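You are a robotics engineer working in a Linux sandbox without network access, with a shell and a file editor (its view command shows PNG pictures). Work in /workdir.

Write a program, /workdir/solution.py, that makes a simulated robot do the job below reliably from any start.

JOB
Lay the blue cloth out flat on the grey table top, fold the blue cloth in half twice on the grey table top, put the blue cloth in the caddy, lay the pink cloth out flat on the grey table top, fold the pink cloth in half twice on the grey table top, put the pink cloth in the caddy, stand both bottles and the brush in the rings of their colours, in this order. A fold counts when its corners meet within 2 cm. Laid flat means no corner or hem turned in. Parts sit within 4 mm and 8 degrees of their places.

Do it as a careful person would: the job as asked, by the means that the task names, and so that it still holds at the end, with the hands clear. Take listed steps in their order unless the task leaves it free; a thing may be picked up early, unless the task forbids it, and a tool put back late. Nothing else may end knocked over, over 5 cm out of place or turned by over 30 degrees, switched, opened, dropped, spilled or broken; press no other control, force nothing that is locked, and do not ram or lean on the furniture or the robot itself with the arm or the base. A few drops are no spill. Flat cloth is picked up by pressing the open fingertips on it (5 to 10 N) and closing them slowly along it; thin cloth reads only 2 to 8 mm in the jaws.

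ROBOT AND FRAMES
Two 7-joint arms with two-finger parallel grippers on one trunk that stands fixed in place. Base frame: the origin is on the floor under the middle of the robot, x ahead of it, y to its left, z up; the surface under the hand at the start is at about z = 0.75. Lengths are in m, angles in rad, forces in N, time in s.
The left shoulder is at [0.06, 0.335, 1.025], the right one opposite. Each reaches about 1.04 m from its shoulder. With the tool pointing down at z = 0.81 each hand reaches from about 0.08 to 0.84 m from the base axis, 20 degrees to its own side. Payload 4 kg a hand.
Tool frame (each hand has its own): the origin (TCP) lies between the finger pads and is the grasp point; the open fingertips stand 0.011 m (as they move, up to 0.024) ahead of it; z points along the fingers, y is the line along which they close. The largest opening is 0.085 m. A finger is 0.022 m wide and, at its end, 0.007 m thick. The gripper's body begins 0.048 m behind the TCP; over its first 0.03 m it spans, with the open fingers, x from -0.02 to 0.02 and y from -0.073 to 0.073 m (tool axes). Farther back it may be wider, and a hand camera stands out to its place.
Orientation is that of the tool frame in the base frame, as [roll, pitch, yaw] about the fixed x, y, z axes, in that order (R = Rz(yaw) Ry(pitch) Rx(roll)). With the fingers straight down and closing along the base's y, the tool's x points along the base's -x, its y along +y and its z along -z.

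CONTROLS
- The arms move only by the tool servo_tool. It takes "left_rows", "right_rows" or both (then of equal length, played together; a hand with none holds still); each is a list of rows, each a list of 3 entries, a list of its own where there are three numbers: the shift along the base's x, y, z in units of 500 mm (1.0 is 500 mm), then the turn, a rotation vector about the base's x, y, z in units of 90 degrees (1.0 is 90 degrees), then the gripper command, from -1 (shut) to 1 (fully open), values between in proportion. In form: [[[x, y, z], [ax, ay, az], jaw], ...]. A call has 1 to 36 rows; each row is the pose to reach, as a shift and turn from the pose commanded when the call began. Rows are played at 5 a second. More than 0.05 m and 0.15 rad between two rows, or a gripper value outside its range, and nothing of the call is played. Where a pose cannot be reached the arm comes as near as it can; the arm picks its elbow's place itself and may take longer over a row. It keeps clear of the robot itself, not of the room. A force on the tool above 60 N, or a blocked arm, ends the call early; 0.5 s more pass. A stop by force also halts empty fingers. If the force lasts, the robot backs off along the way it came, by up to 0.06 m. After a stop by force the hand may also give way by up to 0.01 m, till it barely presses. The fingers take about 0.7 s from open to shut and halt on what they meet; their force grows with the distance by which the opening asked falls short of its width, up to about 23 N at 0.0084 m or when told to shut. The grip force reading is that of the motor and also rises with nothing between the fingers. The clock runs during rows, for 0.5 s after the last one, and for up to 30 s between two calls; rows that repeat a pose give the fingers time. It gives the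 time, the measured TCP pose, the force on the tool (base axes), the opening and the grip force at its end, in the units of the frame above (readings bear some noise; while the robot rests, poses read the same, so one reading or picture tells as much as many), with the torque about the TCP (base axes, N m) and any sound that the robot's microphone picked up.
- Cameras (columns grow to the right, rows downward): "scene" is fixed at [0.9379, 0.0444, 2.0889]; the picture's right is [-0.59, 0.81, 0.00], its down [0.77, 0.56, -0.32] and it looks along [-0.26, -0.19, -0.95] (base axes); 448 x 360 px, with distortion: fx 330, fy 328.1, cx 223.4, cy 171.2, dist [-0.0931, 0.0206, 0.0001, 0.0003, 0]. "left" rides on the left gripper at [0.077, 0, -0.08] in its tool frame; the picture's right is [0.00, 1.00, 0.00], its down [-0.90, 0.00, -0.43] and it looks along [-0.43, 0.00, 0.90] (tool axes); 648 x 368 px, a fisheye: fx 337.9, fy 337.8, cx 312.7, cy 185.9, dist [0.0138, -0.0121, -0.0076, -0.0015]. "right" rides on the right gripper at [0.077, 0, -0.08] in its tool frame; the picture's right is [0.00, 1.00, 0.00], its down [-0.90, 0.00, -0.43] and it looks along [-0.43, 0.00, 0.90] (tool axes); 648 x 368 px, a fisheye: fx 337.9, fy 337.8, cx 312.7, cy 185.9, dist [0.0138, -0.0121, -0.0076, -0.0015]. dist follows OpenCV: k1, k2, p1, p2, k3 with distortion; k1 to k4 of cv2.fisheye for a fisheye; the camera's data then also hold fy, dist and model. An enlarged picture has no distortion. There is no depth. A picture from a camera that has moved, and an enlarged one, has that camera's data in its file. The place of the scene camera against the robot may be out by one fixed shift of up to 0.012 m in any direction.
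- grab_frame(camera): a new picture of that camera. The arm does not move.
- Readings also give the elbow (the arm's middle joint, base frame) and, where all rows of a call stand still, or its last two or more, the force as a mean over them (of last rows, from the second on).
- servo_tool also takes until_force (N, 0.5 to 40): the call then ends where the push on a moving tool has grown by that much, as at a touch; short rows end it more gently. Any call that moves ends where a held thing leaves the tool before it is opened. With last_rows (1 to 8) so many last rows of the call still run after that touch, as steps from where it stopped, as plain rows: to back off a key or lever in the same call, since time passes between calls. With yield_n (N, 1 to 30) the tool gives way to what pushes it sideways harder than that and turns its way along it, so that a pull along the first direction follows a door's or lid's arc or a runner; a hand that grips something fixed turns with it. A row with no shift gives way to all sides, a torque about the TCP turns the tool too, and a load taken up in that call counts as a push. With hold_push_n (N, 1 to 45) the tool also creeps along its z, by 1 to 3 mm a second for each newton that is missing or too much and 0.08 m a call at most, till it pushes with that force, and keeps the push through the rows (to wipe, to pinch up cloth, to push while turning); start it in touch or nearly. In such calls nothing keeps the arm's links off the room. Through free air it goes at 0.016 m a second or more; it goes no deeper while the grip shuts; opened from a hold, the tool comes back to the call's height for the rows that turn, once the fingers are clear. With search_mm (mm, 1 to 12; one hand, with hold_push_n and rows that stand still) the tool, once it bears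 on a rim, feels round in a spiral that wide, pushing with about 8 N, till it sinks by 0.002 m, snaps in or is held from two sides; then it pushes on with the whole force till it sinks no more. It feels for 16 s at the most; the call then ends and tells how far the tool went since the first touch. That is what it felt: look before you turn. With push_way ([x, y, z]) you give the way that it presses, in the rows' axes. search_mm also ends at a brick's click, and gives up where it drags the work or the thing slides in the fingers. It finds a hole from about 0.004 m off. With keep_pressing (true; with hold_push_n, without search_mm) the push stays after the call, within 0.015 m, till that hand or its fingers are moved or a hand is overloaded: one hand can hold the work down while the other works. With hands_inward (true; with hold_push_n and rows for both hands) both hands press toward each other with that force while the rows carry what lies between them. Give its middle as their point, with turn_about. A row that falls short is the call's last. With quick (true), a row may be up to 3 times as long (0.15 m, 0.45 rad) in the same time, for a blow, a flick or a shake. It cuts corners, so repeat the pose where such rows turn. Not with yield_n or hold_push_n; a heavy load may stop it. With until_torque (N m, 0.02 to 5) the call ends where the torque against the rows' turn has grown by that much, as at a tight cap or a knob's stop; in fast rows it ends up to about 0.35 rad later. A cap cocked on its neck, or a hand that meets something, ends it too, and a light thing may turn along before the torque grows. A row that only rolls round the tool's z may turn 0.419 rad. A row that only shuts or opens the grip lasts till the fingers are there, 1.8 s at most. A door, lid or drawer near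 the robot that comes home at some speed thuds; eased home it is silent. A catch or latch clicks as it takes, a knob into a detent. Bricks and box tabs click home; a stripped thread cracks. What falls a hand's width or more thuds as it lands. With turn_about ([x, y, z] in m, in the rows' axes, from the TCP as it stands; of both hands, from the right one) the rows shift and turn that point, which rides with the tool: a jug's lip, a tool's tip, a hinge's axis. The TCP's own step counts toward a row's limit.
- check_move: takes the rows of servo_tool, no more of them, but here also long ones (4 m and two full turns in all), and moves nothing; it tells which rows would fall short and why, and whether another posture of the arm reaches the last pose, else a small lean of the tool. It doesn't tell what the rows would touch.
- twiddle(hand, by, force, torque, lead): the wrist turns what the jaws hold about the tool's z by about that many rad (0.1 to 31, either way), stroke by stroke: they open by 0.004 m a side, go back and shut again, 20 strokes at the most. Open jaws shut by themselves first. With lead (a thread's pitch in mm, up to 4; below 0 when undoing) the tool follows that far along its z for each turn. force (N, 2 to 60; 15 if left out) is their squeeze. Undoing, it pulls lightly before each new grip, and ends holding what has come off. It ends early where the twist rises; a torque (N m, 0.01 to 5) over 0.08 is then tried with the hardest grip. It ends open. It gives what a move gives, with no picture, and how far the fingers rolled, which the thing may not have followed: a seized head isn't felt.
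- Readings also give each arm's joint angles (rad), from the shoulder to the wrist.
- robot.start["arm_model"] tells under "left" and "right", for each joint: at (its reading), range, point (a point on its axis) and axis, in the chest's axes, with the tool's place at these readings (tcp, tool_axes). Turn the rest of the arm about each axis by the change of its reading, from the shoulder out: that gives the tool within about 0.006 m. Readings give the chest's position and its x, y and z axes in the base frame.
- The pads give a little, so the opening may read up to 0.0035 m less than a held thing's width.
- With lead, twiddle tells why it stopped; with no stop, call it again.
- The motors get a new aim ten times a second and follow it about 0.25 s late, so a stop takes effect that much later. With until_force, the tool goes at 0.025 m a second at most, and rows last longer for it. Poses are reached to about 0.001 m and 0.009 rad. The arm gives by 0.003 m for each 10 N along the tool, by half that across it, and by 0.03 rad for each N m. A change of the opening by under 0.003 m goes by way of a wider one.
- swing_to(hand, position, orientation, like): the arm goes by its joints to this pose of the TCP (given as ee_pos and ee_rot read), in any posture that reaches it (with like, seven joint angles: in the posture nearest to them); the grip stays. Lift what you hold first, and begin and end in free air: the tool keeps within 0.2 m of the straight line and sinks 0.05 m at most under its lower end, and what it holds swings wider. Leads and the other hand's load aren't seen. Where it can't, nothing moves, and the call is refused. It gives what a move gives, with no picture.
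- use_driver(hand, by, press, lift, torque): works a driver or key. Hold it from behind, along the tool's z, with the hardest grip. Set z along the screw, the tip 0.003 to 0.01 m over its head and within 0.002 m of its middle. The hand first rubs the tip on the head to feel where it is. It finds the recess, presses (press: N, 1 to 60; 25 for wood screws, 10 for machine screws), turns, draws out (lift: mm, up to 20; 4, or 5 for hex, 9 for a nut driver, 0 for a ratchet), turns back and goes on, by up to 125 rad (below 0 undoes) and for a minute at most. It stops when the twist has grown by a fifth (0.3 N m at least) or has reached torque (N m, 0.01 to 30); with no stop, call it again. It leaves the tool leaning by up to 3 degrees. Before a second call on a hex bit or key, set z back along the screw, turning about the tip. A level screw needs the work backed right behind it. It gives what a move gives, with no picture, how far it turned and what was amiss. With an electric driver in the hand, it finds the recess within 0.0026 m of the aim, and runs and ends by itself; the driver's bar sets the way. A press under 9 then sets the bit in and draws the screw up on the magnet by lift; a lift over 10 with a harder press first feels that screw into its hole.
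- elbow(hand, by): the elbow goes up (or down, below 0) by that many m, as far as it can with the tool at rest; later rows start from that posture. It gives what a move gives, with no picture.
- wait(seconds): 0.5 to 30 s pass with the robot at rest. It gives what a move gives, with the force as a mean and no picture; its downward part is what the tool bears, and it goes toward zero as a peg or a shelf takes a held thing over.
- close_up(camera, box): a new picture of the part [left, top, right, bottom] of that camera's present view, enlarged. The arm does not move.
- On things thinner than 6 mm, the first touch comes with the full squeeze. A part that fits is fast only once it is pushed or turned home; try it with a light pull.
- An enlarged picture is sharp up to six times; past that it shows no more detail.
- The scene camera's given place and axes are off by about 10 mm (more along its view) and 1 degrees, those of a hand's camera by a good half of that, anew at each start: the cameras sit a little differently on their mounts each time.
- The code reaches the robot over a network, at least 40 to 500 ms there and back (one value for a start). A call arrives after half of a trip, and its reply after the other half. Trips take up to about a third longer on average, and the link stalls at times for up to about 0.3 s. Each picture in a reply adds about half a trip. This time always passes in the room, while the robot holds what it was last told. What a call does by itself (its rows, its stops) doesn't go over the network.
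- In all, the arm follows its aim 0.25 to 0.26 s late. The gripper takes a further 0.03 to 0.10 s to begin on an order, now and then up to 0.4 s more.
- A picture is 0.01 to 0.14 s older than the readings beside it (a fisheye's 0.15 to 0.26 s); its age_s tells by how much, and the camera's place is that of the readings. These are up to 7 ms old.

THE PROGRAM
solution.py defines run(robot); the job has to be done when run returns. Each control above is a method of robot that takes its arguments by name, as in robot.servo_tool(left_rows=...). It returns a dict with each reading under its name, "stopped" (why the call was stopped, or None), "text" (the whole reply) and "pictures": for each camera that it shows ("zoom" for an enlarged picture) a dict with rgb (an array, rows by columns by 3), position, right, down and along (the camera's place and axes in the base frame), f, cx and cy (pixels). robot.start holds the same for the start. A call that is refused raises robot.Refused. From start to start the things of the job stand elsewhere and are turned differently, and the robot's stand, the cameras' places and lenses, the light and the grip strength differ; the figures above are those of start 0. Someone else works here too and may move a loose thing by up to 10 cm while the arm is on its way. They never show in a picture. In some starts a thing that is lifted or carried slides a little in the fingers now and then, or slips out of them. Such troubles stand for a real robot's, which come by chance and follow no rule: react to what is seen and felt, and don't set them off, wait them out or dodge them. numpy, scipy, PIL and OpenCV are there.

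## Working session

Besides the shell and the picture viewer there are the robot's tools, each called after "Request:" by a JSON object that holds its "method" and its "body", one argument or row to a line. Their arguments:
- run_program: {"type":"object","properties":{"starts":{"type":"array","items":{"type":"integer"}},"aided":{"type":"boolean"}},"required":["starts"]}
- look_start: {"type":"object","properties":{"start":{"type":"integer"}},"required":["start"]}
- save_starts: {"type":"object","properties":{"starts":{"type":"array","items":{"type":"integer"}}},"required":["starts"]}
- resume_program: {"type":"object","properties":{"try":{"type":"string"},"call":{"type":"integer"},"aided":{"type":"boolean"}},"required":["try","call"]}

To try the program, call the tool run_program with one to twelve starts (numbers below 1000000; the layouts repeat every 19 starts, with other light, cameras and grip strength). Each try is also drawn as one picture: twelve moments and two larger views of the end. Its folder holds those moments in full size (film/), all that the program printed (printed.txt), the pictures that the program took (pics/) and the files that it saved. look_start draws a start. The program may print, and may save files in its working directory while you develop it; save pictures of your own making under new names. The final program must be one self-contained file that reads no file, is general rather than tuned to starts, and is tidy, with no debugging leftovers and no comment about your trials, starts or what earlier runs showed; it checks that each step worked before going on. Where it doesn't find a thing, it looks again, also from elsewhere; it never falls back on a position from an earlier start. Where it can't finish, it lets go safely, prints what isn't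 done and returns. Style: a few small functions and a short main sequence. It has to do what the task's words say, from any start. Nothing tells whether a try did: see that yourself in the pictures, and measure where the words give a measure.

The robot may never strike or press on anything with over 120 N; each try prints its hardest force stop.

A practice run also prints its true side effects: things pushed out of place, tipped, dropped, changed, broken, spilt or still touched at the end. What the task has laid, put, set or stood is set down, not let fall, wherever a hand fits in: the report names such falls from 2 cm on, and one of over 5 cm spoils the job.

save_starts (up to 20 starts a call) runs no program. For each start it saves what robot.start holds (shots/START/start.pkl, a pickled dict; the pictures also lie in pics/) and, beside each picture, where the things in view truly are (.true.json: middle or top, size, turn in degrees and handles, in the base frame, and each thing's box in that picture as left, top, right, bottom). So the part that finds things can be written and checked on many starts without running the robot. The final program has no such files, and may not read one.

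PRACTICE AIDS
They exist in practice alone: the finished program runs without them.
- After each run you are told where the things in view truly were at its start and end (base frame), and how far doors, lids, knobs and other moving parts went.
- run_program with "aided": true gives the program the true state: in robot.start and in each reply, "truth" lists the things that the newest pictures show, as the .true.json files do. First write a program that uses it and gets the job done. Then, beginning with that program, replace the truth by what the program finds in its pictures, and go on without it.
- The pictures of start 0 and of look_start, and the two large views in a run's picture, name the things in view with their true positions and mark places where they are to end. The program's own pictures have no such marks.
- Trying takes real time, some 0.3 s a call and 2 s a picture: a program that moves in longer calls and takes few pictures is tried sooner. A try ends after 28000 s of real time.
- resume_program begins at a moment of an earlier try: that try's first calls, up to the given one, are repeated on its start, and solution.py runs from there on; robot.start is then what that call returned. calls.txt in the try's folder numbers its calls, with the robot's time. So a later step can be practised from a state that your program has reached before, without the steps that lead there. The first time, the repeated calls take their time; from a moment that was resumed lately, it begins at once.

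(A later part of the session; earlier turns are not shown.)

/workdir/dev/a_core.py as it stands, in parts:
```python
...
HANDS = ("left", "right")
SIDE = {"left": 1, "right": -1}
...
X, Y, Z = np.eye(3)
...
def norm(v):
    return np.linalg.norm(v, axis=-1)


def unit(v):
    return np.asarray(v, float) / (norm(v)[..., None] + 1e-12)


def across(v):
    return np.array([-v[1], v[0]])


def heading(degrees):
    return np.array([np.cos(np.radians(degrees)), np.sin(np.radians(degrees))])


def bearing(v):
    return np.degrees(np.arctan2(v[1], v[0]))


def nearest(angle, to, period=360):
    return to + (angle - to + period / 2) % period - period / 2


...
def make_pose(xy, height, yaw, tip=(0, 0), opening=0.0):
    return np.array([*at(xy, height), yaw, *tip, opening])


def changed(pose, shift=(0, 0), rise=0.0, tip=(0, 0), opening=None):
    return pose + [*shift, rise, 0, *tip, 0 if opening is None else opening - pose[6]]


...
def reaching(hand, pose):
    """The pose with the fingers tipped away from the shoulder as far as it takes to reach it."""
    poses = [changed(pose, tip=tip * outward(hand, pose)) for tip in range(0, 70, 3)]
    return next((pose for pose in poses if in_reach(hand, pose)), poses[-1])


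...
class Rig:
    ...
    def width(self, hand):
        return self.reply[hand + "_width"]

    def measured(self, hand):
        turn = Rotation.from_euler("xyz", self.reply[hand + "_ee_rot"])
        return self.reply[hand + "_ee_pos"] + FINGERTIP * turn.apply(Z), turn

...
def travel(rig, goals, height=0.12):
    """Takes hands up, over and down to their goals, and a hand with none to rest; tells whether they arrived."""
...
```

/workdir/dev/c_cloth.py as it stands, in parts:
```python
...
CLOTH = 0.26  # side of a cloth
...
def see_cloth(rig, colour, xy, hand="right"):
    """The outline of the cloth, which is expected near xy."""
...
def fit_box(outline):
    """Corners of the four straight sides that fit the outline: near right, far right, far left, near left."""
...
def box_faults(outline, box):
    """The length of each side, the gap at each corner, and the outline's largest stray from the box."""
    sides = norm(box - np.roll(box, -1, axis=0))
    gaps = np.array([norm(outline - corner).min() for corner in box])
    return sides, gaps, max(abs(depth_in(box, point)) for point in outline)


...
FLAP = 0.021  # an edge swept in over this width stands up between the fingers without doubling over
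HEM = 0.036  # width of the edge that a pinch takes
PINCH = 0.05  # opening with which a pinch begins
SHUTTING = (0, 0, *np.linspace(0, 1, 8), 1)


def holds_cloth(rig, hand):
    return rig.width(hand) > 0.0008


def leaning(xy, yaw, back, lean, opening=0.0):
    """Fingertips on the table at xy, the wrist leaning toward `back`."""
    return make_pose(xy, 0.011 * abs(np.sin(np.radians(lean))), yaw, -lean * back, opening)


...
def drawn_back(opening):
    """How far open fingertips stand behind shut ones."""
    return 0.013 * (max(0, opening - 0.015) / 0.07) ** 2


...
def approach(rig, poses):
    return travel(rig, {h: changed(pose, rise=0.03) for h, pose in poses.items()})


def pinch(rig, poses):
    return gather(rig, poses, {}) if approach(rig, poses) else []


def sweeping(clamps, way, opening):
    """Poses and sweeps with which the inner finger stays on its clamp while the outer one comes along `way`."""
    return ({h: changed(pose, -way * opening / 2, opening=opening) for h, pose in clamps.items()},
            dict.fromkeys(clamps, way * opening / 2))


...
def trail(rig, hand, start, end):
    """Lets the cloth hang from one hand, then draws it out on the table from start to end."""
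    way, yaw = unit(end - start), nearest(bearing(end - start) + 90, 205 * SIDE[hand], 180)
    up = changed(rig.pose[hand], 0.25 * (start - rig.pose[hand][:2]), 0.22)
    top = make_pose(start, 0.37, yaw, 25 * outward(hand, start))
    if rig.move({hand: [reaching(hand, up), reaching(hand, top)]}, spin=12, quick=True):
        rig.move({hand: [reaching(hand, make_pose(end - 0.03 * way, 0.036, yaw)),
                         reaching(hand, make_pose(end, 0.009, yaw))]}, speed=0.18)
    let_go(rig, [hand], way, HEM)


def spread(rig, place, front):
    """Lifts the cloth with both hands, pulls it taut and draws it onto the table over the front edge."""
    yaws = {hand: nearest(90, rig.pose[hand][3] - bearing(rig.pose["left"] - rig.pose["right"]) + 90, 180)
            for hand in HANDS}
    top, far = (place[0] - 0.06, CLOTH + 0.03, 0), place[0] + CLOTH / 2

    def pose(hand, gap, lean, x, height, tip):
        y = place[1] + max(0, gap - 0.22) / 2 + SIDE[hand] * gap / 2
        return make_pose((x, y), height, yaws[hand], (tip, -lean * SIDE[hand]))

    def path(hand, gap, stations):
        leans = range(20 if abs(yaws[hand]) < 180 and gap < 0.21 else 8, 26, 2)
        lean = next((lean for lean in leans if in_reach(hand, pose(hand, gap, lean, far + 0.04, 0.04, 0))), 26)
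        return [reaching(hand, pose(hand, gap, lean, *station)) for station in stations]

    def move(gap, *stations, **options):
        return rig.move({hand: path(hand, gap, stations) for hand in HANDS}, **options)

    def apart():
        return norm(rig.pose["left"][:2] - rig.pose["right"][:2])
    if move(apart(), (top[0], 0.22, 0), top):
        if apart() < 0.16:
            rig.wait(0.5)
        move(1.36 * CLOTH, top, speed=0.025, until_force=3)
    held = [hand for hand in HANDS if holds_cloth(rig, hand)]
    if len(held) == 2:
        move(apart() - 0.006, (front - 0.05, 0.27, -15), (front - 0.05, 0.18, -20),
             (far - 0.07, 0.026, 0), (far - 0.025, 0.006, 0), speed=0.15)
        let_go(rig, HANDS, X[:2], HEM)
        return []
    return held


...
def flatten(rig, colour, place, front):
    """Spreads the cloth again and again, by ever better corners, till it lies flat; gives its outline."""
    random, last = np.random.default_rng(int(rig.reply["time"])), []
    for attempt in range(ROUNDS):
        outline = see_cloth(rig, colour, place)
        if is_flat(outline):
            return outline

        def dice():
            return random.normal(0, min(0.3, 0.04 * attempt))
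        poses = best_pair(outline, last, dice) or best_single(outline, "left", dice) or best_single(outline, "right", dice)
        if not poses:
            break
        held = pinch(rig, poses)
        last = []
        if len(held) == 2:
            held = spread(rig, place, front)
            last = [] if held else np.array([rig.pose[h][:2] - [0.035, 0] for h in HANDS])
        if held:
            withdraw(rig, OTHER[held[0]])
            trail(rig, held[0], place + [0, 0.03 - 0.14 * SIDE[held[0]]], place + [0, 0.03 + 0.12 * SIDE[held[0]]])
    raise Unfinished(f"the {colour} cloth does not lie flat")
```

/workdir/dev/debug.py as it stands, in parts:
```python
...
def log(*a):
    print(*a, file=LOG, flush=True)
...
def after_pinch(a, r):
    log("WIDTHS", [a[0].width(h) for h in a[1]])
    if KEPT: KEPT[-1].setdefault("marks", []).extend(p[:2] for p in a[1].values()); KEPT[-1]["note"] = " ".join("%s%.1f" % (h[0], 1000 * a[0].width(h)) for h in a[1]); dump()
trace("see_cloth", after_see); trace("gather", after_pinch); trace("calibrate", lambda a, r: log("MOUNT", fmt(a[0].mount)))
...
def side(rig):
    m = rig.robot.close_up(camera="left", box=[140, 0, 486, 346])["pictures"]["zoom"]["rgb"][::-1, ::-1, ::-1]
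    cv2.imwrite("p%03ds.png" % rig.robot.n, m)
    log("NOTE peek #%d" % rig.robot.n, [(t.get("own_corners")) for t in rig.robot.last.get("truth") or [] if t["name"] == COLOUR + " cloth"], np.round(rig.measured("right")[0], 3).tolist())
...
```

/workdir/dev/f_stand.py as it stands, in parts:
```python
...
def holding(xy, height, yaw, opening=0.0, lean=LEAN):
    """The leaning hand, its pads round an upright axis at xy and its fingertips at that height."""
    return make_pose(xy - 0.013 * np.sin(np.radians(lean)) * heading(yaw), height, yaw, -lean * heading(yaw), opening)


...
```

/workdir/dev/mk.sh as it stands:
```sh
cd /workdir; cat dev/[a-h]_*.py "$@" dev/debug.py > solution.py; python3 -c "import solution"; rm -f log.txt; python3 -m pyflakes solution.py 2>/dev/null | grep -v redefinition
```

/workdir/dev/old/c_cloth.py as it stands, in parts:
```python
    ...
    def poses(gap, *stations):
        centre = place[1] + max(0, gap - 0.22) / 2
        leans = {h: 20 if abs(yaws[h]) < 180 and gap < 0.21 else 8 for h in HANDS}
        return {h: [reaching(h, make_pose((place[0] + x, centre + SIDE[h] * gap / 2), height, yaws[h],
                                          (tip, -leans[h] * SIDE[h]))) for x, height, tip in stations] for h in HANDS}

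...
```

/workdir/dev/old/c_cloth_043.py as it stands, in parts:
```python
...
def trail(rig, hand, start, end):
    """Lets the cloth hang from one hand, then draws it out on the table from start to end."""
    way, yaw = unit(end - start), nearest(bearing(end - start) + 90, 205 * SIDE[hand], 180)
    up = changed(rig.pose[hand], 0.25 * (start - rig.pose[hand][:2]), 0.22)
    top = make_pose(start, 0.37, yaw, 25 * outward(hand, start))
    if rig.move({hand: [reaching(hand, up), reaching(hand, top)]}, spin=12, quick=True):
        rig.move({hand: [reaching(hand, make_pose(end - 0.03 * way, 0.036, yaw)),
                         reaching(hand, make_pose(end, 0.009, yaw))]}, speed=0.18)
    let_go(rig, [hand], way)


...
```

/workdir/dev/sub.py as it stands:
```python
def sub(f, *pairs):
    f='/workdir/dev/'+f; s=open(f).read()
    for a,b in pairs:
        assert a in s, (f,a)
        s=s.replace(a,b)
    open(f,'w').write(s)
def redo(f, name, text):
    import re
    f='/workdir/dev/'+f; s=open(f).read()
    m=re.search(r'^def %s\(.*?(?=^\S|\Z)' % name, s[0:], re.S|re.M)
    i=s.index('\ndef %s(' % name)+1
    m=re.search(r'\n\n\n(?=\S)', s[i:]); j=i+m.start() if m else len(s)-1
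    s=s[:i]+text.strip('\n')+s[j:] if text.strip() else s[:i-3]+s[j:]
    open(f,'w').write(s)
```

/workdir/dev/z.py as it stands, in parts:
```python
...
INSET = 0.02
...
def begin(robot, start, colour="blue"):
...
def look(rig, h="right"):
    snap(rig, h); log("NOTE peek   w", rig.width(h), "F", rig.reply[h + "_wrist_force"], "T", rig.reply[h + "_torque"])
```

View /workdir/pics/m.png

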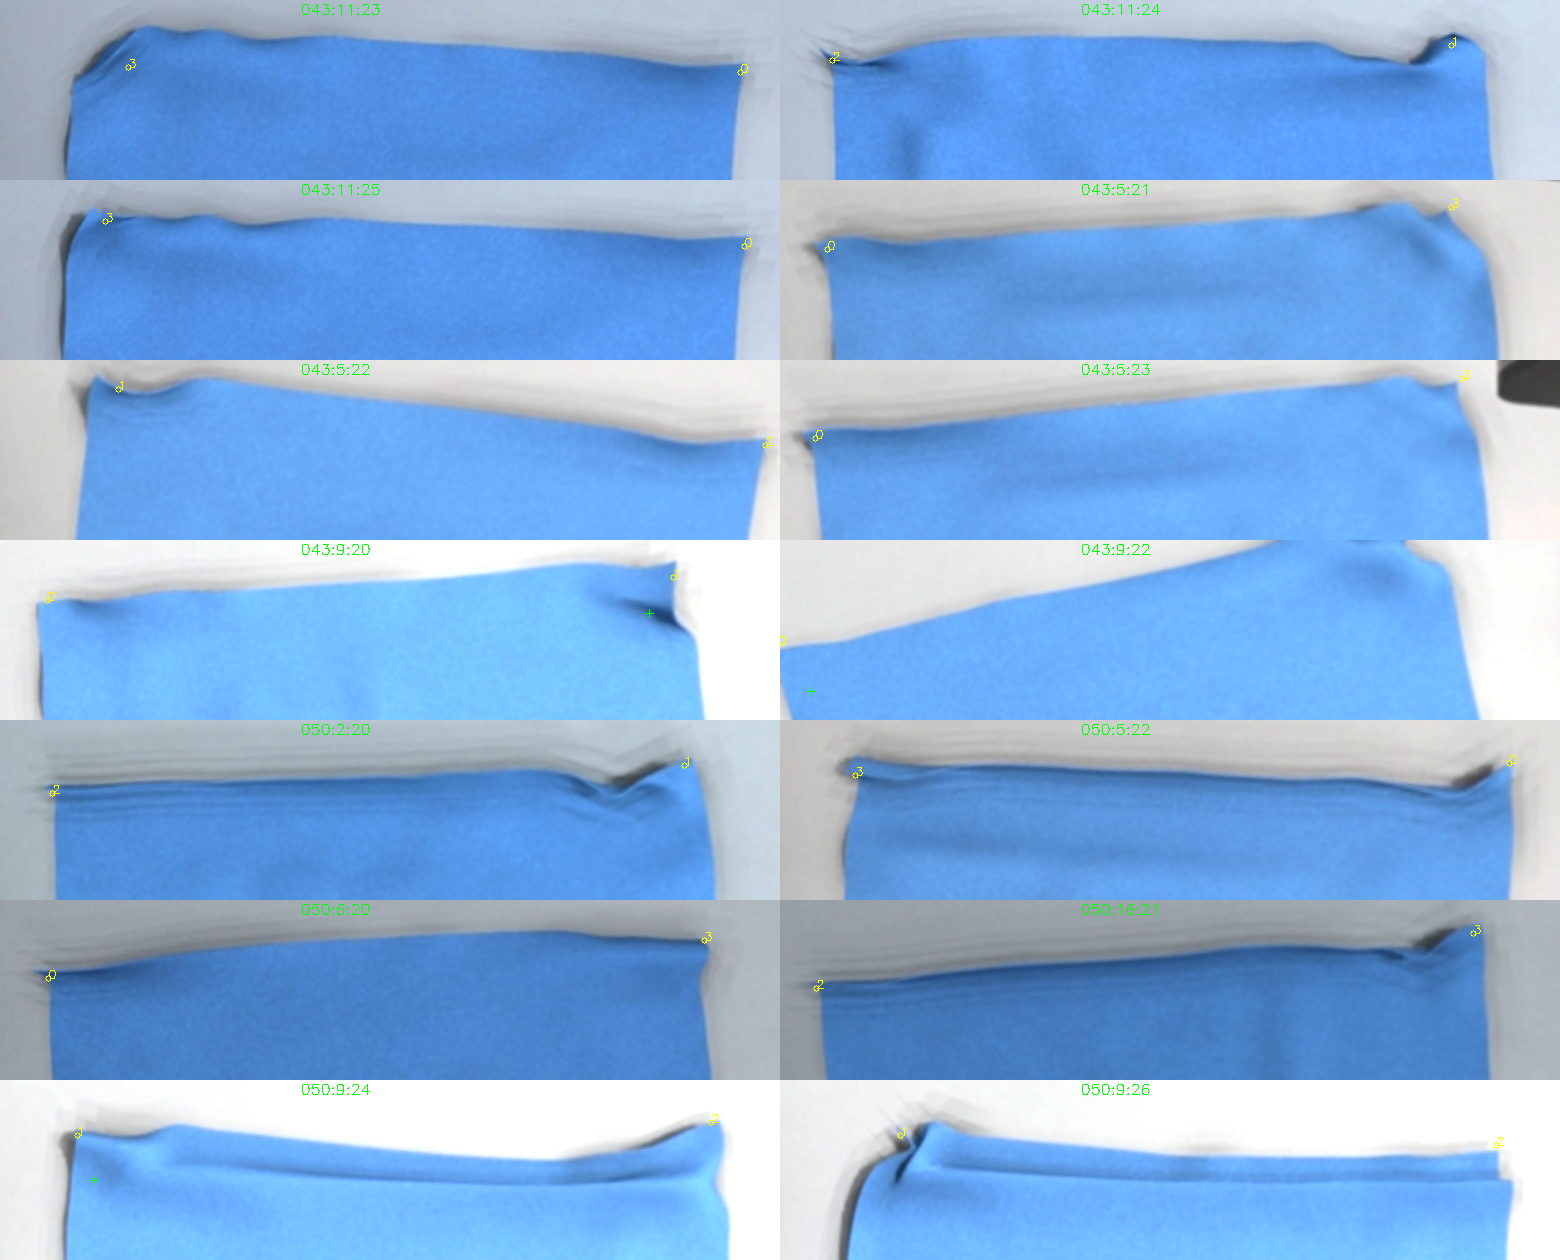

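```bash
cd /workdir; ls runs | tail -5; grep -n "spread\|move \|let_go\|gather\|press" runs/050_start2/log.txt | sed -n 28,60p | cut -c1-170
```

```text
052_start6
053_start6
054_start6
055_start6
056_start6
100:spread (, [0.52, 0.1376], 0.2501) -> ()
108:   #81 t=155 w252 gather left 0.441 0.190 0.750 294 2 -4 0.050 miss 0 w 0.0505 F [0.7, -0.9, -0.3] q 0.3 0.6 -0.0 2.0 -0.1 0.4 -2.2 elb 0.27  
109:   #81 t=155 w252 gather right 0.530 -0.007 0.750 -246 -2 4 0.050 miss 2 w 0.0505 F [-0.3, -1.0, -0.5] q 1.1 1.2 1.2 1.4 -1.2 1.3 -1.0 elb 0.01  
110:   #82 t=163 w278 press left 0.441 0.190 0.753 294 2 -4 0.000 miss 2 w 0.0052 F [0.7, 1.0, 9.7] q 0.3 0.6 -0.0 2.0 -0.1 0.4 -2.2 elb 0.26  
111:   #82 t=163 w278 press right 0.530 -0.007 0.753 -246 -2 4 0.000 miss 2 w 0.002 F [-0.1, 0.5, 9.3] q 1.1 1.2 1.2 1.4 -1.2 1.3 -1.0 elb 0.01  
113:   #83 t=175 w310 press left 0.441 0.190 0.753 294 2 -4 0.000 miss 2 w 0.0023 F [0.0, 0.7, 9.5] q 0.3 0.6 -0.0 2.0 -0.1 0.4 -2.2 elb 0.27  
114:   #84 t=176 w315 gather left 0.441 0.190 0.778 294 2 -4 0.000 miss 5 w 0.0016 F [-1.2, 0.7, -0.1] q 0.3 0.6 -0.0 2.0 -0.1 0.5 -2.2 elb 0.27  
115:   #84 t=176 w315 gather right 0.530 -0.007 0.778 -246 -2 4 0.000 miss 7 w 0.002 F [0.0, -0.3, -0.1] q 1.1 1.1 1.2 1.4 -1.1 1.3 -1.0 elb 0.01  
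116:gather (, {left: [0.4411, 0.1903, 0.7508, 294.274, 1.6444, -3.6464, 0.05], right: [0.53, -0.007, 0.7508, -245.726, -1.6444, 3.6464, 0.05]}, {}) -> (left, right)
118:   #85 t=178 w322 move left 0.460 0.246 1.040 270 0 -8 0.000 miss 1 w 0.0016 F [0.3, 0.4, 0.7] q -0.0 0.2 -0.1 1.6 -0.1 1.3 -1.7 elb 0.34  
119:   #85 t=178 w322 move right 0.460 0.029 1.040 -270 0 8 0.000 miss 2 w 0.002 F [-0.4, 0.0, -0.1] q 1.3 0.8 1.5 1.2 -0.9 1.7 -1.7 elb -0.05  
120:   #86 t=180 w326 move left 0.460 0.381 1.040 270 0 -8 0.000 miss 124 w 0.0016 F [0.3, -1.7, 0.6] q -0.0 0.2 -0.1 1.6 -0.1 1.4 -1.6 elb 0.34 NOTOK in row 4 (right han
121:   #86 t=180 w326 move right 0.460 0.028 1.040 -270 0 8 0.000 miss 3 w 0.002 F [-0.3, 3.1, 0.0] q 1.3 0.8 1.4 1.2 -0.9 1.7 -1.7 elb -0.04 NOTOK in row 4 (right hand):
122:   #87 t=186 w347 move left 0.625 0.249 0.756 270 0 -8 0.000 miss 2 w 0.0016 F [-0.1, 0.2, -0.2] q 0.0 0.9 -0.1 1.4 -0.1 0.9 -1.6 elb 0.33  
123:   #87 t=186 w347 move right 0.625 0.028 0.756 -270 0 8 0.000 miss 1 w 0.002 F [-0.2, 0.2, -0.5] q 0.9 1.2 1.1 1.0 -1.2 1.4 -1.5 elb -0.02  
124:   #88 t=190 w353 let_go left 0.675 0.249 0.786 270 0 -8 0.040 miss 1 w 0.0399 F [-0.6, 0.3, -1.4] q 0.0 1.0 -0.1 1.1 -0.1 1.1 -1.6 elb 0.32  
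125:   #88 t=190 w353 let_go right 0.675 0.028 0.786 -270 0 8 0.040 miss 1 w 0.0389 F [-0.3, 0.1, -0.3] q 0.7 1.3 1.1 0.7 -1.2 1.5 -1.7 elb -0.06  
126:spread (, [0.52, 0.1376], 0.2501) -> ()
133:   #93 t=200 w363 gather right 0.426 0.008 0.751 -269 0 0 0.036 miss 2 w 0.0366 F [-0.2, 0.1, -0.1] q 1.3 1.0 1.0 1.7 -1.0 1.0 -1.5 elb 0.02  
134:   #94 t=204 w371 press right 0.429 0.008 0.751 -269 0 0 0.029 miss 4 w 0.0293 F [2.1, 0.3, 8.2] q 1.3 1.0 1.0 1.7 -1.0 1.0 -1.5 elb 0.01  
135:   #95 t=205 w373 gather right 0.429 0.008 0.776 -269 0 0 0.029 miss 5 w 0.0283 F [-0.2, -0.5, 0.9] q 1.3 1.0 1.0 1.7 -0.9 1.1 -1.5 elb 0.01  
136:gather (, {right: [0.4255, 0.0076, 0.75, -268.56, 0.0, 0.0, 0.036]}, {right: [0.018, 0.0005]}, (0, 0, 0.0000, 0.1429, 0.2857, 0.4286, 0.5714, 0.7143, 0.8571, 1.0000, 
144:   #100 t=216 w381 gather left 0.643 0.245 0.752 272 0 -4 0.033 miss 1 w 0.0329 F [-0.1, 0.5, 0.7] q 0.1 0.9 -0.0 1.3 -0.0 0.9 -1.7 elb 0.31  
145:   #100 t=216 w381 gather right 0.649 0.026 0.752 -268 -0 4 0.033 miss 1 w 0.0329 F [0.5, -0.3, 0.6] q 0.8 1.2 0.9 0.8 -0.9 1.4 -1.7 elb -0.05  
146:   #101 t=218 w386 press left 0.626 0.244 0.753 272 0 -4 0.000 miss 4 w 0.0021 F [1.3, 0.3, 8.8] q 0.1 0.9 -0.0 1.4 -0.0 0.9 -1.7 elb 0.31  
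147:   #101 t=218 w386 press right 0.632 0.026 0.753 -268 -0 4 0.000 miss 4 w 0.0016 F [1.6, -0.3, 8.5] q 0.8 1.2 0.9 0.9 -0.9 1.3 -1.7 elb -0.05  
148:   #102 t=220 w389 gather left 0.626 0.244 0.778 272 0 -4 0.000 miss 7 w 0.0021 F [0.4, 0.5, -0.3] q 0.1 0.9 -0.0 1.4 -0.0 0.9 -1.7 elb 0.31  
149:   #102 t=220 w389 gather right 0.632 0.026 0.778 -268 -0 4 0.000 miss 8 w 0.0016 F [-0.8, 1.0, 0.0] q 0.8 1.2 0.9 0.9 -0.9 1.3 -1.7 elb -0.05  
150:gather (, {left: [0.6427, 0.2446, 0.7508, 271.5533, 0.1084, -3.9985, 0.033], right: [0.6486, 0.0262, 0.7508, -268.4467, -0.1084, 3.9985, 0.033]}, {left: [-0.0165, -0.
155:   #105 t=226 w404 let_go left 0.387 0.237 0.788 273 0 -4 0.023 miss 1 w 0.0228 F [-0.4, 0.3, -0.4] q 0.1 0.5 -0.1 2.2 -0.1 0.4 -1.8 elb 0.31  
156:   #105 t=226 w404 let_go right 0.398 0.018 0.788 -267 -0 4 0.023 miss 1 w 0.0227 F [-0.2, 0.8, 0.0] q 1.3 0.8 0.9 1.8 -0.9 1.0 -1.5 elb -0.02  
165:   #111 t=235 w412 gather left 0.508 0.003 0.753 180 -12 0 0.033 miss 1 w 0.0328 F [0.4, -0.7, 0.0] q 0.4 1.0 -0.3 1.2 0.2 1.2 -0.7 elb 0.20  
166:   #111 t=235 w412 gather right 0.419 0.003 0.753 -0 12 -0 0.033 miss 1 w 0.0332 F [0.5, -0.5, 0.5] q 0.2 1.2 -1.2 1.8 1.5 1.2 1.2 elb -0.27  
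```

```bash
cd /workdir; grep -n "#12[4-9] \|#13[0-5] \|TEXT" runs/050_start14/log.txt | cut -c1-330; echo; grep -l "left the tool" runs/*/log.txt; grep -h "left the tool" runs/*/log.txt | grep -v TEXT | cut -c1-200
```

```text
136:     TEXT left hand out of reach, approached as far as the arm can: row 7 (row 7: the arm would meet the other arm; short by 0.032 m and 0.122 rad) | left joints allow a turn about the tool's z of: [4.887, -3.316] | right joints allow a turn about the tool's z of: [0.524, -3.665]
144:     TEXT left hand out of reach, approached as far as the arm can: row 8 (row 8: the arm would meet the other arm; short by 0.015 m and 0.052 rad) | left joints allow a turn about the tool's z of: [4.712, -0.175] | right joints allow a turn about the tool's z of: [0.0, -3.665]
200:   #124 t=261 w514 travel left 0.408 0.006 0.781 175 6 -1 0.050 miss 4 w 0.0504 F [0.7, 0.1, -0.1] q 0.4 0.8 -0.6 1.8 0.8 0.8 -1.4 elb 0.23  
201:   #124 t=261 w514 travel right 0.628 -0.013 0.781 -185 -4 0 0.050 miss 3 w 0.0503 F [-0.6, -0.1, 0.0] q 0.7 1.1 0.6 0.8 -0.5 1.4 -0.3 elb -0.10  
202:   #125 t=263 w515 gather left 0.408 0.006 0.750 175 6 -1 0.050 miss 3 w 0.0504 F [0.6, -0.5, -0.3] q 0.4 0.8 -0.6 1.8 0.8 0.7 -1.4 elb 0.22  
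203:   #125 t=263 w515 gather right 0.628 -0.013 0.750 -185 -4 0 0.050 miss 1 w 0.0503 F [0.1, -0.2, -0.4] q 0.7 1.2 0.5 0.9 -0.6 1.3 -0.3 elb -0.09  
204:   #126 t=271 w539 press left 0.408 0.006 0.756 175 6 -1 0.000 miss 5 w 0.0017 F [1.1, 1.6, 9.3] q 0.4 0.8 -0.6 1.8 0.8 0.7 -1.4 elb 0.21  
205:   #126 t=271 w539 press right 0.628 -0.013 0.753 -185 -4 0 0.000 miss 2 w 0.0089 F [0.0, 0.6, 8.9] q 0.7 1.2 0.5 0.9 -0.5 1.3 -0.3 elb -0.09  
207:   #127 t=278 w560 press right 0.628 -0.013 0.753 -185 -4 0 0.000 miss 3 w 0.0082 F [-1.0, -0.8, 10.0] q 0.7 1.2 0.5 0.9 -0.5 1.3 -0.3 elb -0.09  
208:   #128 t=280 w565 gather left 0.408 0.006 0.781 175 6 -1 0.000 miss 10 w 0.0017 F [0.2, 0.2, -0.7] q 0.4 0.8 -0.6 1.8 0.8 0.7 -1.4 elb 0.23  
209:   #128 t=280 w565 gather right 0.628 -0.013 0.778 -185 -4 0 0.000 miss 10 w 0.0021 F [-0.5, 0.5, 0.0] q 0.7 1.1 0.5 0.9 -0.5 1.3 -0.3 elb -0.10  
212:   #129 t=284 w577 move left 0.460 0.196 1.040 90 0 -8 0.000 miss 4 w 0.0011 F [-0.7, -0.1, 0.1] q -0.6 0.7 -1.6 1.5 0.6 1.5 0.7 elb 0.49  
213:   #129 t=284 w577 move right 0.460 -0.023 1.040 -270 0 8 0.000 miss 2 w 0.0021 F [0.1, -0.4, -1.2] q 1.1 0.5 1.0 1.3 -0.6 1.5 -1.8 elb -0.14  
214:   #130 t=286 w584 move left 0.460 0.330 1.040 90 0 -8 0.000 miss 109 w 0.0011 F [-0.1, -1.6, 0.7] q -0.7 0.7 -1.6 1.5 0.6 1.5 0.7 elb 0.50 NOTOK in row 7 (right hand): the force on the tool changed by as much as was a
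215:   #130 t=286 w584 move right 0.460 -0.023 1.040 -270 0 8 0.000 miss 5 w 0.0021 F [0.3, 2.5, -0.3] q 1.1 0.5 1.0 1.3 -0.6 1.5 -1.8 elb -0.14 NOTOK in row 7 (right hand): the force on the tool changed by as much as was a
216:   #131 t=288 w591 move left 0.625 0.211 0.756 90 0 -8 0.000 miss 399 w 0.0 F [1.5, 0.0, -0.4] q -0.8 0.6 -1.7 1.7 0.4 1.5 0.6 elb 0.52 NOTOK in row 7 (left hand): the held thing left the tool; the commanded pose i
217:   #131 t=288 w591 move right 0.625 -0.023 0.756 -270 0 8 0.000 miss 400 w 0.0021 F [0.6, 0.5, 0.1] q 1.3 0.4 0.9 1.6 -0.5 1.5 -1.9 elb -0.17 NOTOK in row 7 (left hand): the held thing left the tool; the commanded pose i
218:     TEXT left joints allow a turn about the tool's z of: [3.142, -4.363] | right joints allow a turn about the tool's z of: [1.571, -5.236] | stopped in row 7 (left hand): the held thing left the tool; the commanded pose is now the measured one
219:   #132 t=291 w597 let_go left 0.380 0.212 1.054 90 -13 -8 0.040 miss 1 w 0.0395 F [-0.1, 1.1, -0.3] q -0.7 0.7 -1.6 1.5 0.4 1.7 0.7 elb 0.50  
220:   #132 t=291 w597 let_go right 0.378 -0.024 1.053 -270 -13 8 0.040 miss 1 w 0.0398 F [-0.5, 0.8, -0.2] q 1.1 0.5 0.9 1.3 -0.6 1.7 -1.8 elb -0.15  
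222:   #133 t=294 w599 travel right 0.520 0.039 1.050 -90 -0 15 0.085 miss 2 w 0.0853 F [0.4, 0.1, 0.0] q 0.1 0.9 -1.5 1.0 0.9 1.6 0.4 elb -0.32  
223:   #133 t=294 w599 travel left 0.520 0.317 1.010 250 0 0 0.085 miss 2 w 0.0852 F [-1.1, 0.0, 1.6] q -0.3 0.4 -0.6 1.4 0.2 1.4 -1.5 elb 0.39  
224:   #135 pic 25 right

runs/004_start8/log.txt
runs/005_start5/log.txt
runs/019_start0/log.txt
runs/019_start5/log.txt
runs/019_start6/log.txt
runs/019_start9/log.txt
runs/024_start2/log.txt
runs/036_start3/log.txt
runs/037_start4/log.txt
runs/040_start0/log.txt
runs/041_start2/log.txt
runs/043_start14/log.txt
runs/043_start9/log.txt
runs/045_start16/log.txt
runs/050_start0/log.txt
runs/050_start11/log.txt
runs/050_start14/log.txt
runs/052_start6/log.txt
  t=112.2 w3.9 left [0.422, 0.235, 0.78, 180.0, 0.0, 0.0, 0.0] off [ -33.4 -272.3  251.7] 0.755 w 0.0 F [-0.7, -0.4, -0.1] q [0.5, 0.2, -0.5, 1.9, 0.5, 0.7, -0.8] elb 0.30 stopped in row 6 (left hand)
  t=201.5 w8.8 left 0.405 0.152 0.779 270 0 -10 0.000 off 0 1 0 0.008 w 0.002 F [-0.6, 0.6, 0.4] q [0.2, 0.6, -0.2, 2.1, -0.1, 0.4, -1.8] elb 0.29 stopped in row 12 (right hand): the held thing left t
  t=201.5 w8.8 right 0.405 -0.072 0.779 -270 0 10 0.000 off 0 -1 -0 0.009 w 0.0001 F [0.0, -0.4, -0.4] q [0.8, 0.7, 0.4, 2.0, -0.8, 0.5, -1.4] elb -0.15 stopped in row 12 (right hand): the held thing 
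   #141 t=322 w593 spread left 0.730 0.046 1.040 270 35 -8 0.000 miss 126 w 0.0 F [0.3, -0.3, -0.6] q 0.4 0.5 -0.2 1.4 0.2 0.8 -2.2 elb 0.26 NOTOK in row 7 (left hand): the held thing left the tool; t
   #141 t=322 w593 spread right 0.730 -0.175 1.040 -270 35 8 0.000 miss 128 w 0.0018 F [-0.1, 0.4, 0.1] q 1.0 0.8 1.5 1.6 -1.2 1.3 -1.0 elb -0.06 NOTOK in row 7 (left hand): the held thing left the to
   #145 t=302 w556 pinch left 0.634 0.216 0.777 272 1 -4 0.000 miss 12 w 0.0016 F [0.0, 0.3, -0.3] q 0.1 0.9 -0.2 1.3 0.1 0.9 -1.8 elb 0.32 NOTOK in row 2 (right hand): the held thing left the tool; t
   #145 t=302 w556 pinch right 0.640 -0.010 0.778 -267 -0 4 0.000 miss 15 w 0.0 F [1.5, -0.4, 0.9] q 0.7 1.1 0.7 1.0 -0.7 1.2 -1.6 elb -0.08 NOTOK in row 2 (right hand): the held thing left the tool; 
   #86 t=158 w325 trail left 0.572 -0.075 1.120 180 20 -16 0.000 miss 1 w 0.0001 F [-0.6, 0.4, 0.1] q 0.8 0.5 0.2 1.0 -0.1 1.2 -0.6 elb 0.20 NOTOK in row 14 (left hand): the held thing left the tool; 
   #67 t=138 w203 spread left 0.730 0.229 1.040 270 35 -8 0.000 miss 107 w 0.0017 F [0.7, 0.6, -0.3] q 0.7 0.6 0.7 1.3 -0.5 0.8 -1.5 elb 0.18 NOTOK in row 6 (right hand): the held thing left the tool;
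   #67 t=138 w203 spread right 0.730 -0.125 1.040 -270 35 8 0.000 miss 2 w 0.0006 F [-0.3, 0.8, 0.0] q 1.0 0.8 1.4 1.4 -1.1 1.1 -1.2 elb -0.08 NOTOK in row 6 (right hand): the held thing left the tool
   #27 t=203 w36 pinch left 0.621 0.275 0.776 184 1 -5 0.000 miss 8 w 0.0004 F [0.1, -0.1, -0.1] q 0.1 0.8 0.1 1.4 -0.2 0.9 0.1 elb 0.30 NOTOK in row 2 (left hand): the held thing left the tool; the c
   #53 t=78 w92 pick_part right 0.623 -0.501 0.936 -180 18 0 0.000 miss 14 w 0.0 F [-0.8, 0.5, 1.3] q -0.2 0.5 0.3 1.5 -0.4 0.8 0.6 elb -0.38 NOTOK in row 6 (right hand): the held thing left the tool;
   #60 t=105 w107 carry right 0.641 -0.492 0.860 -180 18 -0 0.000 miss 212 w 0.0 F [1.2, 1.5, -0.1] q -1.2 0.3 -0.7 2.0 0.1 0.6 0.5 elb -0.46 NOTOK in row 8 (right hand): the held thing left the tool;
   #90 t=180 w169 raise_part right 0.429 -0.074 0.892 -235 0 0 0.000 miss 331 w 0.0 F [-0.1, 1.6, 1.0] q -0.5 0.7 -0.7 1.5 0.5 1.1 -0.2 elb -0.47 NOTOK in row 10 (right hand): the held thing left the 
   #87 t=170 w234 raise_part right 0.486 -0.122 0.892 -63 0 0 0.000 miss 603 w 0.0001 F [-0.1, -0.6, 1.2] q -1.3 1.0 -1.3 1.3 1.0 1.4 0.9 elb -0.68 NOTOK in row 8 (right hand): the held thing left the
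   #7 t=199 w42 pinch left 0.390 0.244 0.778 271 0 -4 0.000 miss 7 w 0.0023 F [-0.2, -0.1, 0.3] q 0.6 0.6 0.6 2.2 -0.8 0.6 -1.0 elb 0.20 NOTOK in row 2 (right hand): the held thing left the tool; the 
   #7 t=199 w42 pinch right 0.396 0.012 0.778 -269 -0 4 0.000 miss 9 w 0.0 F [-0.8, 0.3, -0.2] q 1.5 1.1 1.3 1.8 -1.2 1.3 -1.3 elb 0.05 NOTOK in row 2 (right hand): the held thing left the tool; the c
   #15 t=21 w40 gather left 0.660 0.279 0.754 144 0 0 0.000 miss 1 w 0.0149 F [0.0, -0.4, 2.5] q 0.2 1.0 0.2 1.2 -0.2 1.0 0.7 elb 0.27 NOTOK in row 8 (left hand): the held thing left the tool; the com
   #82 t=145 w298 gather left 0.431 0.151 0.778 289 1 -4 0.000 miss 7 w 0.0 F [0.1, -0.4, -0.3] q 0.6 0.6 0.2 2.0 -0.4 0.5 -2.0 elb 0.21 NOTOK in row 2 (left hand): the held thing left the tool; the c
   #82 t=145 w298 gather right 0.503 -0.054 0.778 -251 -1 4 0.000 miss 6 w 0.0103 F [0.1, 0.5, -0.4] q 1.0 0.9 0.8 1.6 -0.9 1.0 -1.1 elb -0.05 NOTOK in row 2 (left hand): the held thing left the tool;
   #126 t=329 w665 gather left 0.409 0.105 0.778 270 -0 -4 0.000 miss 6 w 0.0019 F [0.1, -0.7, -0.9] q 1.0 0.7 0.7 2.0 -0.8 0.7 -1.4 elb 0.11 NOTOK in row 2 (right hand): the held thing left the tool;
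   #126 t=329 w665 gather right 0.408 -0.111 0.778 -270 0 4 0.000 miss 4 w 0.0 F [-0.7, -0.4, 0.5] q 1.3 1.0 1.3 2.0 -1.2 1.1 -1.0 elb 0.01 NOTOK in row 2 (right hand): the held thing left the tool; t
   #30 t=254 w113 gather right 0.599 0.087 0.777 -85 0 0 0.000 miss 7 w 0.0 F [0.5, -0.1, 0.2] q 0.9 1.2 0.9 0.8 -0.8 1.4 1.3 elb -0.02 NOTOK in row 2 (right hand): the held thing left the tool; the c
   #116 t=267 w457 gather left 0.614 0.084 0.778 270 0 -4 0.000 miss 13 w 0.0025 F [0.6, 0.5, 0.3] q 0.8 1.1 0.8 1.3 -0.9 1.2 -1.4 elb 0.07 NOTOK in row 2 (right hand): the held thing left the tool; t
   #116 t=267 w457 gather right 0.615 -0.137 0.778 -270 -0 4 0.000 miss 12 w 0.0 F [-0.5, 0.8, 1.4] q 0.8 1.1 1.0 1.3 -1.0 1.2 -1.2 elb -0.07 NOTOK in row 2 (right hand): the held thing left the tool;
   #75 t=141 w203 gather left 0.510 0.133 0.778 256 -1 -4 0.000 miss 8 w 0.0 F [0.0, 0.2, 0.0] q 0.1 0.8 -0.4 1.7 0.3 0.7 -1.9 elb 0.30 NOTOK in row 2 (left hand): the held thing left the tool; the co
   #75 t=141 w203 gather right 0.461 -0.058 0.778 -284 1 4 0.000 miss 7 w 0.0018 F [-0.8, 0.5, 0.6] q 1.3 1.2 1.5 1.8 -1.3 1.4 -1.4 elb 0.05 NOTOK in row 2 (left hand): the held thing left the tool; t
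   #131 t=288 w591 move left 0.625 0.211 0.756 90 0 -8 0.000 miss 399 w 0.0 F [1.5, 0.0, -0.4] q -0.8 0.6 -1.7 1.7 0.4 1.5 0.6 elb 0.52 NOTOK in row 7 (left hand): the held thing left the tool; the co
   #131 t=288 w591 move right 0.625 -0.023 0.756 -270 0 8 0.000 miss 400 w 0.0021 F [0.6, 0.5, 0.1] q 1.3 0.4 0.9 1.6 -0.5 1.5 -1.9 elb -0.17 NOTOK in row 7 (left hand): the held thing left the tool; 
   #9 t=220 w21 scoop right 0.460 -0.072 0.779 0 12 0 0.000 miss 11 w 0.0 F [-0.3, -0.1, 0.1] q -0.1 1.1 -1.3 1.9 1.4 1.2 1.4 elb -0.36 NOTOK in row 2 (right hand): the held thing left the tool; the c
```

View /workdir/runs/050_start14/film.png

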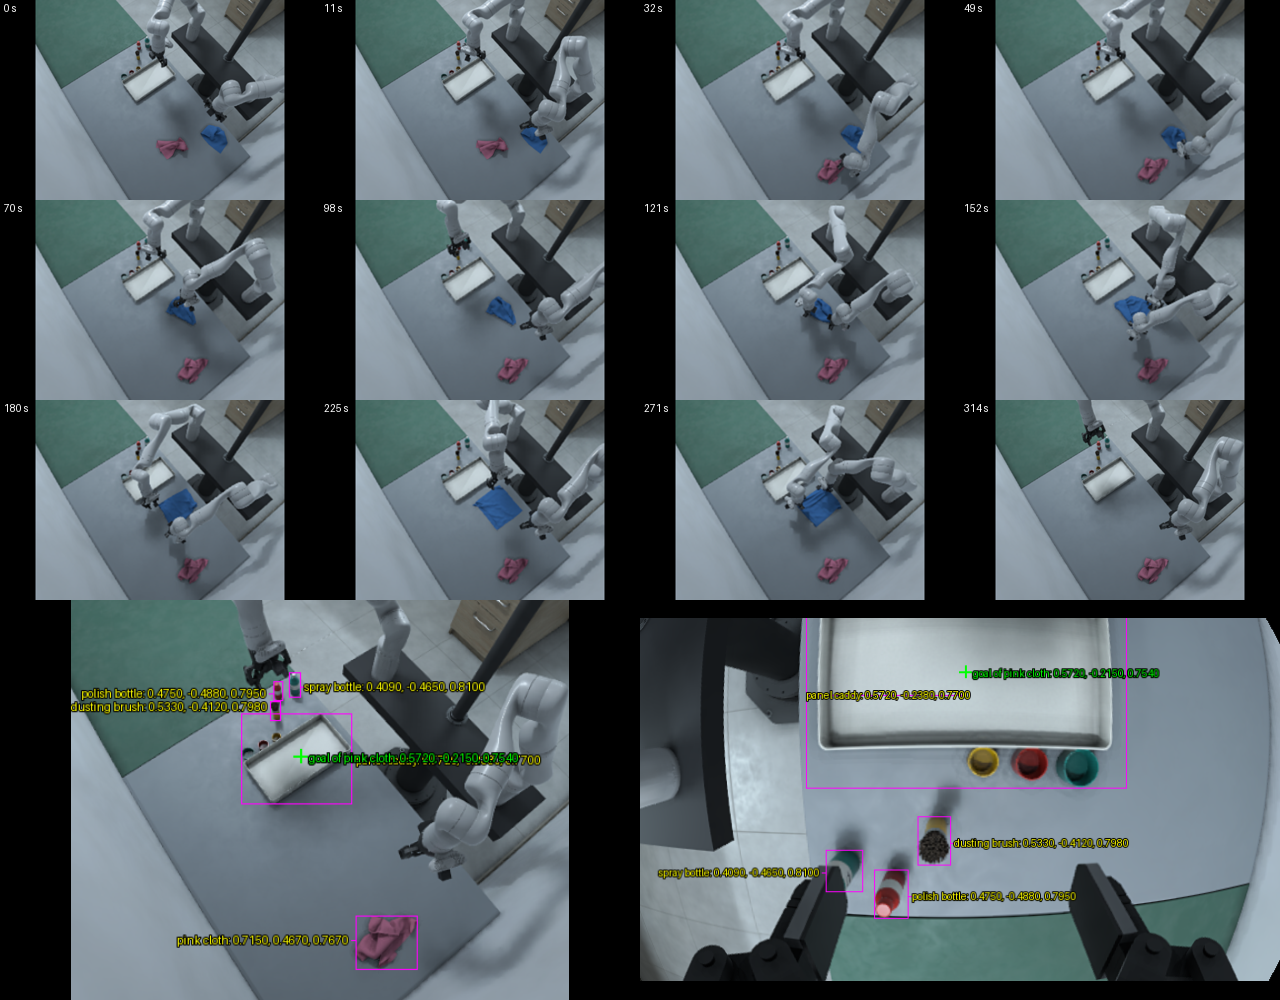

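```bash
cd /workdir; cp dev/c_cloth.py dev/old/c_cloth_050.py; cp dev/d_fold.py dev/old/d_fold_050.py; diff <(sed -n '/^def spread/,/^def best_single/p' dev/old/c_cloth_043.py) <(sed -n '/^def spread/,/^def best_single/p' dev/c_cloth.py); python3 - <<'E'
import sys; sys.path.insert(0,'/workdir/dev')
from sub import *
sub('c_cloth.py',("HEM = 0.036  # width of the edge that a pinch takes\n",""),("SHUTTING = (0, 0, *np.linspace(0, 1, 8), 1)","SHUTTING = np.array([1, 1, *np.linspace(1, 0, 8), 0])"),
 ("let_go(rig, [hand], way, HEM)","let_go(rig, [hand], way)"))
redo('c_cloth.py','gather','''
def gather(rig, paths):
    """Presses the open fingertips down and shuts them along these poses; gives the hands that then hold cloth."""
    paths = {h: [changed(pose, rise=0.002 - drawn_back(pose[6])) for pose in path] for h, path in paths.items()}
    rig.move({h: path[:1] for h, path in paths.items()}, speed=0.05)
    rig.move({h: [changed(pose, rise=rig.pose[h][2] - path[0][2]) for pose in path] for h, path in paths.items()},
             hold_push_n=9)
    rig.move({h: [changed(rig.pose[h], rise=0.02)] for h in paths}, speed=0.1)
    return [hand for hand in paths if holds_cloth(rig, hand)]
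''')
redo('c_cloth.py','pinch','''
def pinch(rig, poses):
    if not approach(rig, poses):
        return []
    return gather(rig, {h: [changed(pose, opening=opening) for opening in PINCH * SHUTTING] for h, pose in poses.items()})
''')
redo('c_cloth.py','sweeping','')
redo('c_cloth.py','let_go','''
def let_go(rig, hands, way, opening=0.035, stroke=0.045, sink=0.0):
    """Opens away from the cloth and strokes the held hem out along `way` with the inner finger."""
    stations = ((0, 0), (0, 0), (stroke, -sink), (stroke, -sink), (stroke, 0.03))
    rig.move({h: [changed(rig.pose[h], (opening / 2 + shift) * way, rise, opening=opening) for shift, rise in stations]
              for h in hands}, speed=0.07)
''')
sub('c_cloth.py',('''    held = [hand for hand in HANDS if holds_cloth(rig, hand)]
    if len(held) == 2:
        move(apart() - 0.006, (front - 0.05, 0.27, -15), (front - 0.05, 0.18, -20),
             (far - 0.07, 0.026, 0), (far - 0.025, 0.006, 0), speed=0.15)
        let_go(rig, HANDS, X[:2], HEM)
        return []
    return held
''','''    if len(holding(rig)) == 2:
        move(apart() - 0.006, (front - 0.05, 0.27, -15), (front - 0.05, 0.18, -20),
             (far - 0.07, 0.026, 0), (far - 0.025, 0.006, 0), speed=0.15)
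    if len(holding(rig)) == 2:
        let_go(rig, HANDS, X[:2])
'''),('''def holds_cloth(rig, hand):
    return rig.width(hand) > 0.0008
''','''def holding(rig):
    """The hands that are shut on cloth."""
    return [hand for hand in HANDS if rig.pose[hand][6] == 0 and rig.width(hand) > 0.0008]
'''),("    return [hand for hand in paths if holds_cloth(rig, hand)]","    return holding(rig)"),
("            held = spread(rig, place, front)\n","            spread(rig, place, front)\n            held = holding(rig)\n"))
sub('debug.py',("extend(p[:2] for p in a[1].values())","extend(p[-1][:2] for p in a[1].values())"))
E
cat > dev/d_fold.py <<'E'


# ---------------------------------------------------------------- folding and stowing

def feel_front(rig, place, guess):
    """Where the table's front edge is, by touching it from the robot's side."""
    start = make_pose((guess - 0.04, place[1] - 0.1), -0.008, -270)
    travel(rig, {"right": changed(start, rise=0.03)})
    rig.move({"right": [start, changed(start, (0.07, 0))]}, speed=0.015, until_force=3)
    edge = rig.measured("right")[0][0] + 0.007
    rig.move({"right": [changed(rig.pose["right"], (-0.01, 0)), changed(rig.pose["right"], (-0.01, 0), 0.04)]})
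    return edge


def edge_grips(corners, way, leans):
    """For each hand a pose on the edge between the corners, a little in from its own one."""
    grips = {}
    for hand, corner, lean in zip(HANDS, corners, leans):
        back = across(way) * np.sign((corner - corners.mean(axis=0)) @ across(way))
        grips[hand] = leaning(corner - INSET * back, nearest(bearing(-back), 140 * SIDE[hand]), back, lean)
    return grips


def sweep(clamp, way, depth, front):
    """Poses in which the inner finger stays on the cloth while the outer one turns its edge up.

    At the table's edge the outer finger begins below the top, and so gets under every layer."""
    ledge = clamp[0] - front
    stages = [(opening, 0) for opening in (depth + 0.012) * SHUTTING]
    if way[0] > 0.8 and ledge < depth + 0.002:
        ledge = max(ledge, 0.012)
        stages = [*((opening, SCOOP) for opening in ledge + 0.002 + (depth + 0.012 - ledge) * SHUTTING[:-1]),
                  *zip(np.linspace(ledge + 0.001, ledge - 0.002, 4), np.linspace(SCOOP, 0, 5)[1:]), (0.006, 0), (0, 0), (0, 0)]
    return [changed(clamp, -opening / 2 * heading(tilt)[0] * way, -opening / 2 * heading(tilt)[1], tilt * way, opening)
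            for opening, tilt in stages]


def take_edge(rig, grips, way, depth, front):
    """Sweeps that much of an edge into the fingers, or a little more where it must; tells whether they hold it."""
    for extra in (0, 0.004, 0.01):
        paths = {h: sweep(changed(grip, (depth + extra) * way), way, depth + extra, front) for h, grip in grips.items()}
        if not extra and not approach(rig, {h: path[0] for h, path in paths.items()}):
            break
        held = gather(rig, paths)
        grips = {h: grip for h, grip in grips.items() if h not in held}
        if not grips:
            return True
    return False


def inward(box, ends):
    way = across(unit(box[ends[0]] - box[ends[1]]))
    return way * np.sign(way @ (box.mean(axis=0) - box[ends[0]]))


def lay_poses(corners, goals, way, leans):
    """Where the hands must hold the edge for its corners to fall on the goals."""
    shrink = norm(corners[0] - corners[1]) / norm(goals[0] - goals[1])
    grips = edge_grips(goals.mean(axis=0) + shrink * (goals - goals.mean(axis=0)), way, leans)
    return {h: changed(grips[h], -(FLAP + FALL) * way, HEIGHT) for h in HANDS}


def lay(rig, paths, way):
    """Carries the held edge along these poses and lets it fall along `way`; tells whether both hands kept it."""
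    if not rig.move({h: [reaching(h, pose) for pose in path] for h, path in paths.items()}, speed=0.12) or len(holding(rig)) < 2:
        return False
    look(rig)
    let_go(rig, HANDS, way, 0.05, 0.025, HEIGHT - 0.012)
    look(rig)
    return True


def square_up(rig, box, place, front):
    """Takes the near hem and draws the cloth onto the table again, till its other hem juts just over the edge."""
    way, leans = inward(box, (3, 0)), (2, 2)
    if not take_edge(rig, edge_grips(box[[3, 0]], way, leans), way, FLAP, front):
        return False
    look(rig)
    goals = np.array([(front - JUT + CLOTH, place[1] + SIDE[hand] * CLOTH / 2) for hand in HANDS])
    lays = lay_poses(box[[3, 0]], goals, X[:2], leans)
    stations = ((place[0] - 0.04, 0.2, 0), (place[0] - 0.06, 0.27, 0), (front - 0.05, 0.26, -15), (front - 0.05, 0.16, -20),
                (front + 0.1, 0.04, 0))
    return lay(rig, {h: [*(changed(end, (x - end[0], 0), height - HEIGHT, (tip, 0)) for x, height, tip in stations), end]
                     for h, end in lays.items()}, X[:2])


def fold(rig, box, ends, goals, leans, front):
    """Takes the box's corners `ends`, with the left and the right hand, and lays them on the corners `goals`."""
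    way, onward = inward(box, ends), -inward(box, goals)
    if not take_edge(rig, edge_grips(box[ends], way, leans), way, FLAP, front):
        return False
    look(rig, "left"); look(rig)
    arc = ((0.2, 0.04), (0.5, 0.06), (0.8, 0.03), (1, 0))
    lays = lay_poses(box[ends], box[goals], onward, leans)
    return lay(rig, {h: [changed(rig.pose[h] + share * (lays[h] - rig.pose[h]), rise=rise) for share, rise in arc]
                     for h in HANDS}, onward)


def is_folded(outline, depth):
    """Whether the outline is a clean box half a cloth wide and that deep."""
    sides, gaps, stray = box_faults(outline, fit_box(outline))
    return np.abs(sides - [depth, CLOTH / 2] * 2).max() < 0.022 and stray < 0.02
E
sed -i 's/^RIPPLE = .*/SCOOP, JUT, HEIGHT, FALL = 18, 0.008, 0.02, 0.006/' dev/z.py
cat > dev/x.py <<'E'
def run(robot):
    rig, caddy, place, colour = begin(robot, 6)
    box = np.array([[0.4414, -0.0893], [0.7041, -0.0759], [0.6899, 0.1826], [0.4292, 0.1728]])
    front = feel_front(rig, place, caddy[0] - 0.222); log("NOTE front", front)
    square_up(rig, box, place, front)
    spot = np.array([front + 0.12, place[1]])
    fold(rig, fit_box(see_cloth(rig, colour, spot)), [2, 3], [1, 0], (2, 2), front)
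    fold(rig, fit_box(see_cloth(rig, colour, spot - [0, 0.065])), [3, 0], [2, 1], (24, 0), front)
    see_cloth(rig, colour, spot + [0.065, -0.065])
E
sh dev/mk.sh dev/z.py dev/x.py
```

```text
29c29
<         let_go(rig, HANDS, X[:2])
---
>         let_go(rig, HANDS, X[:2], HEM)
```

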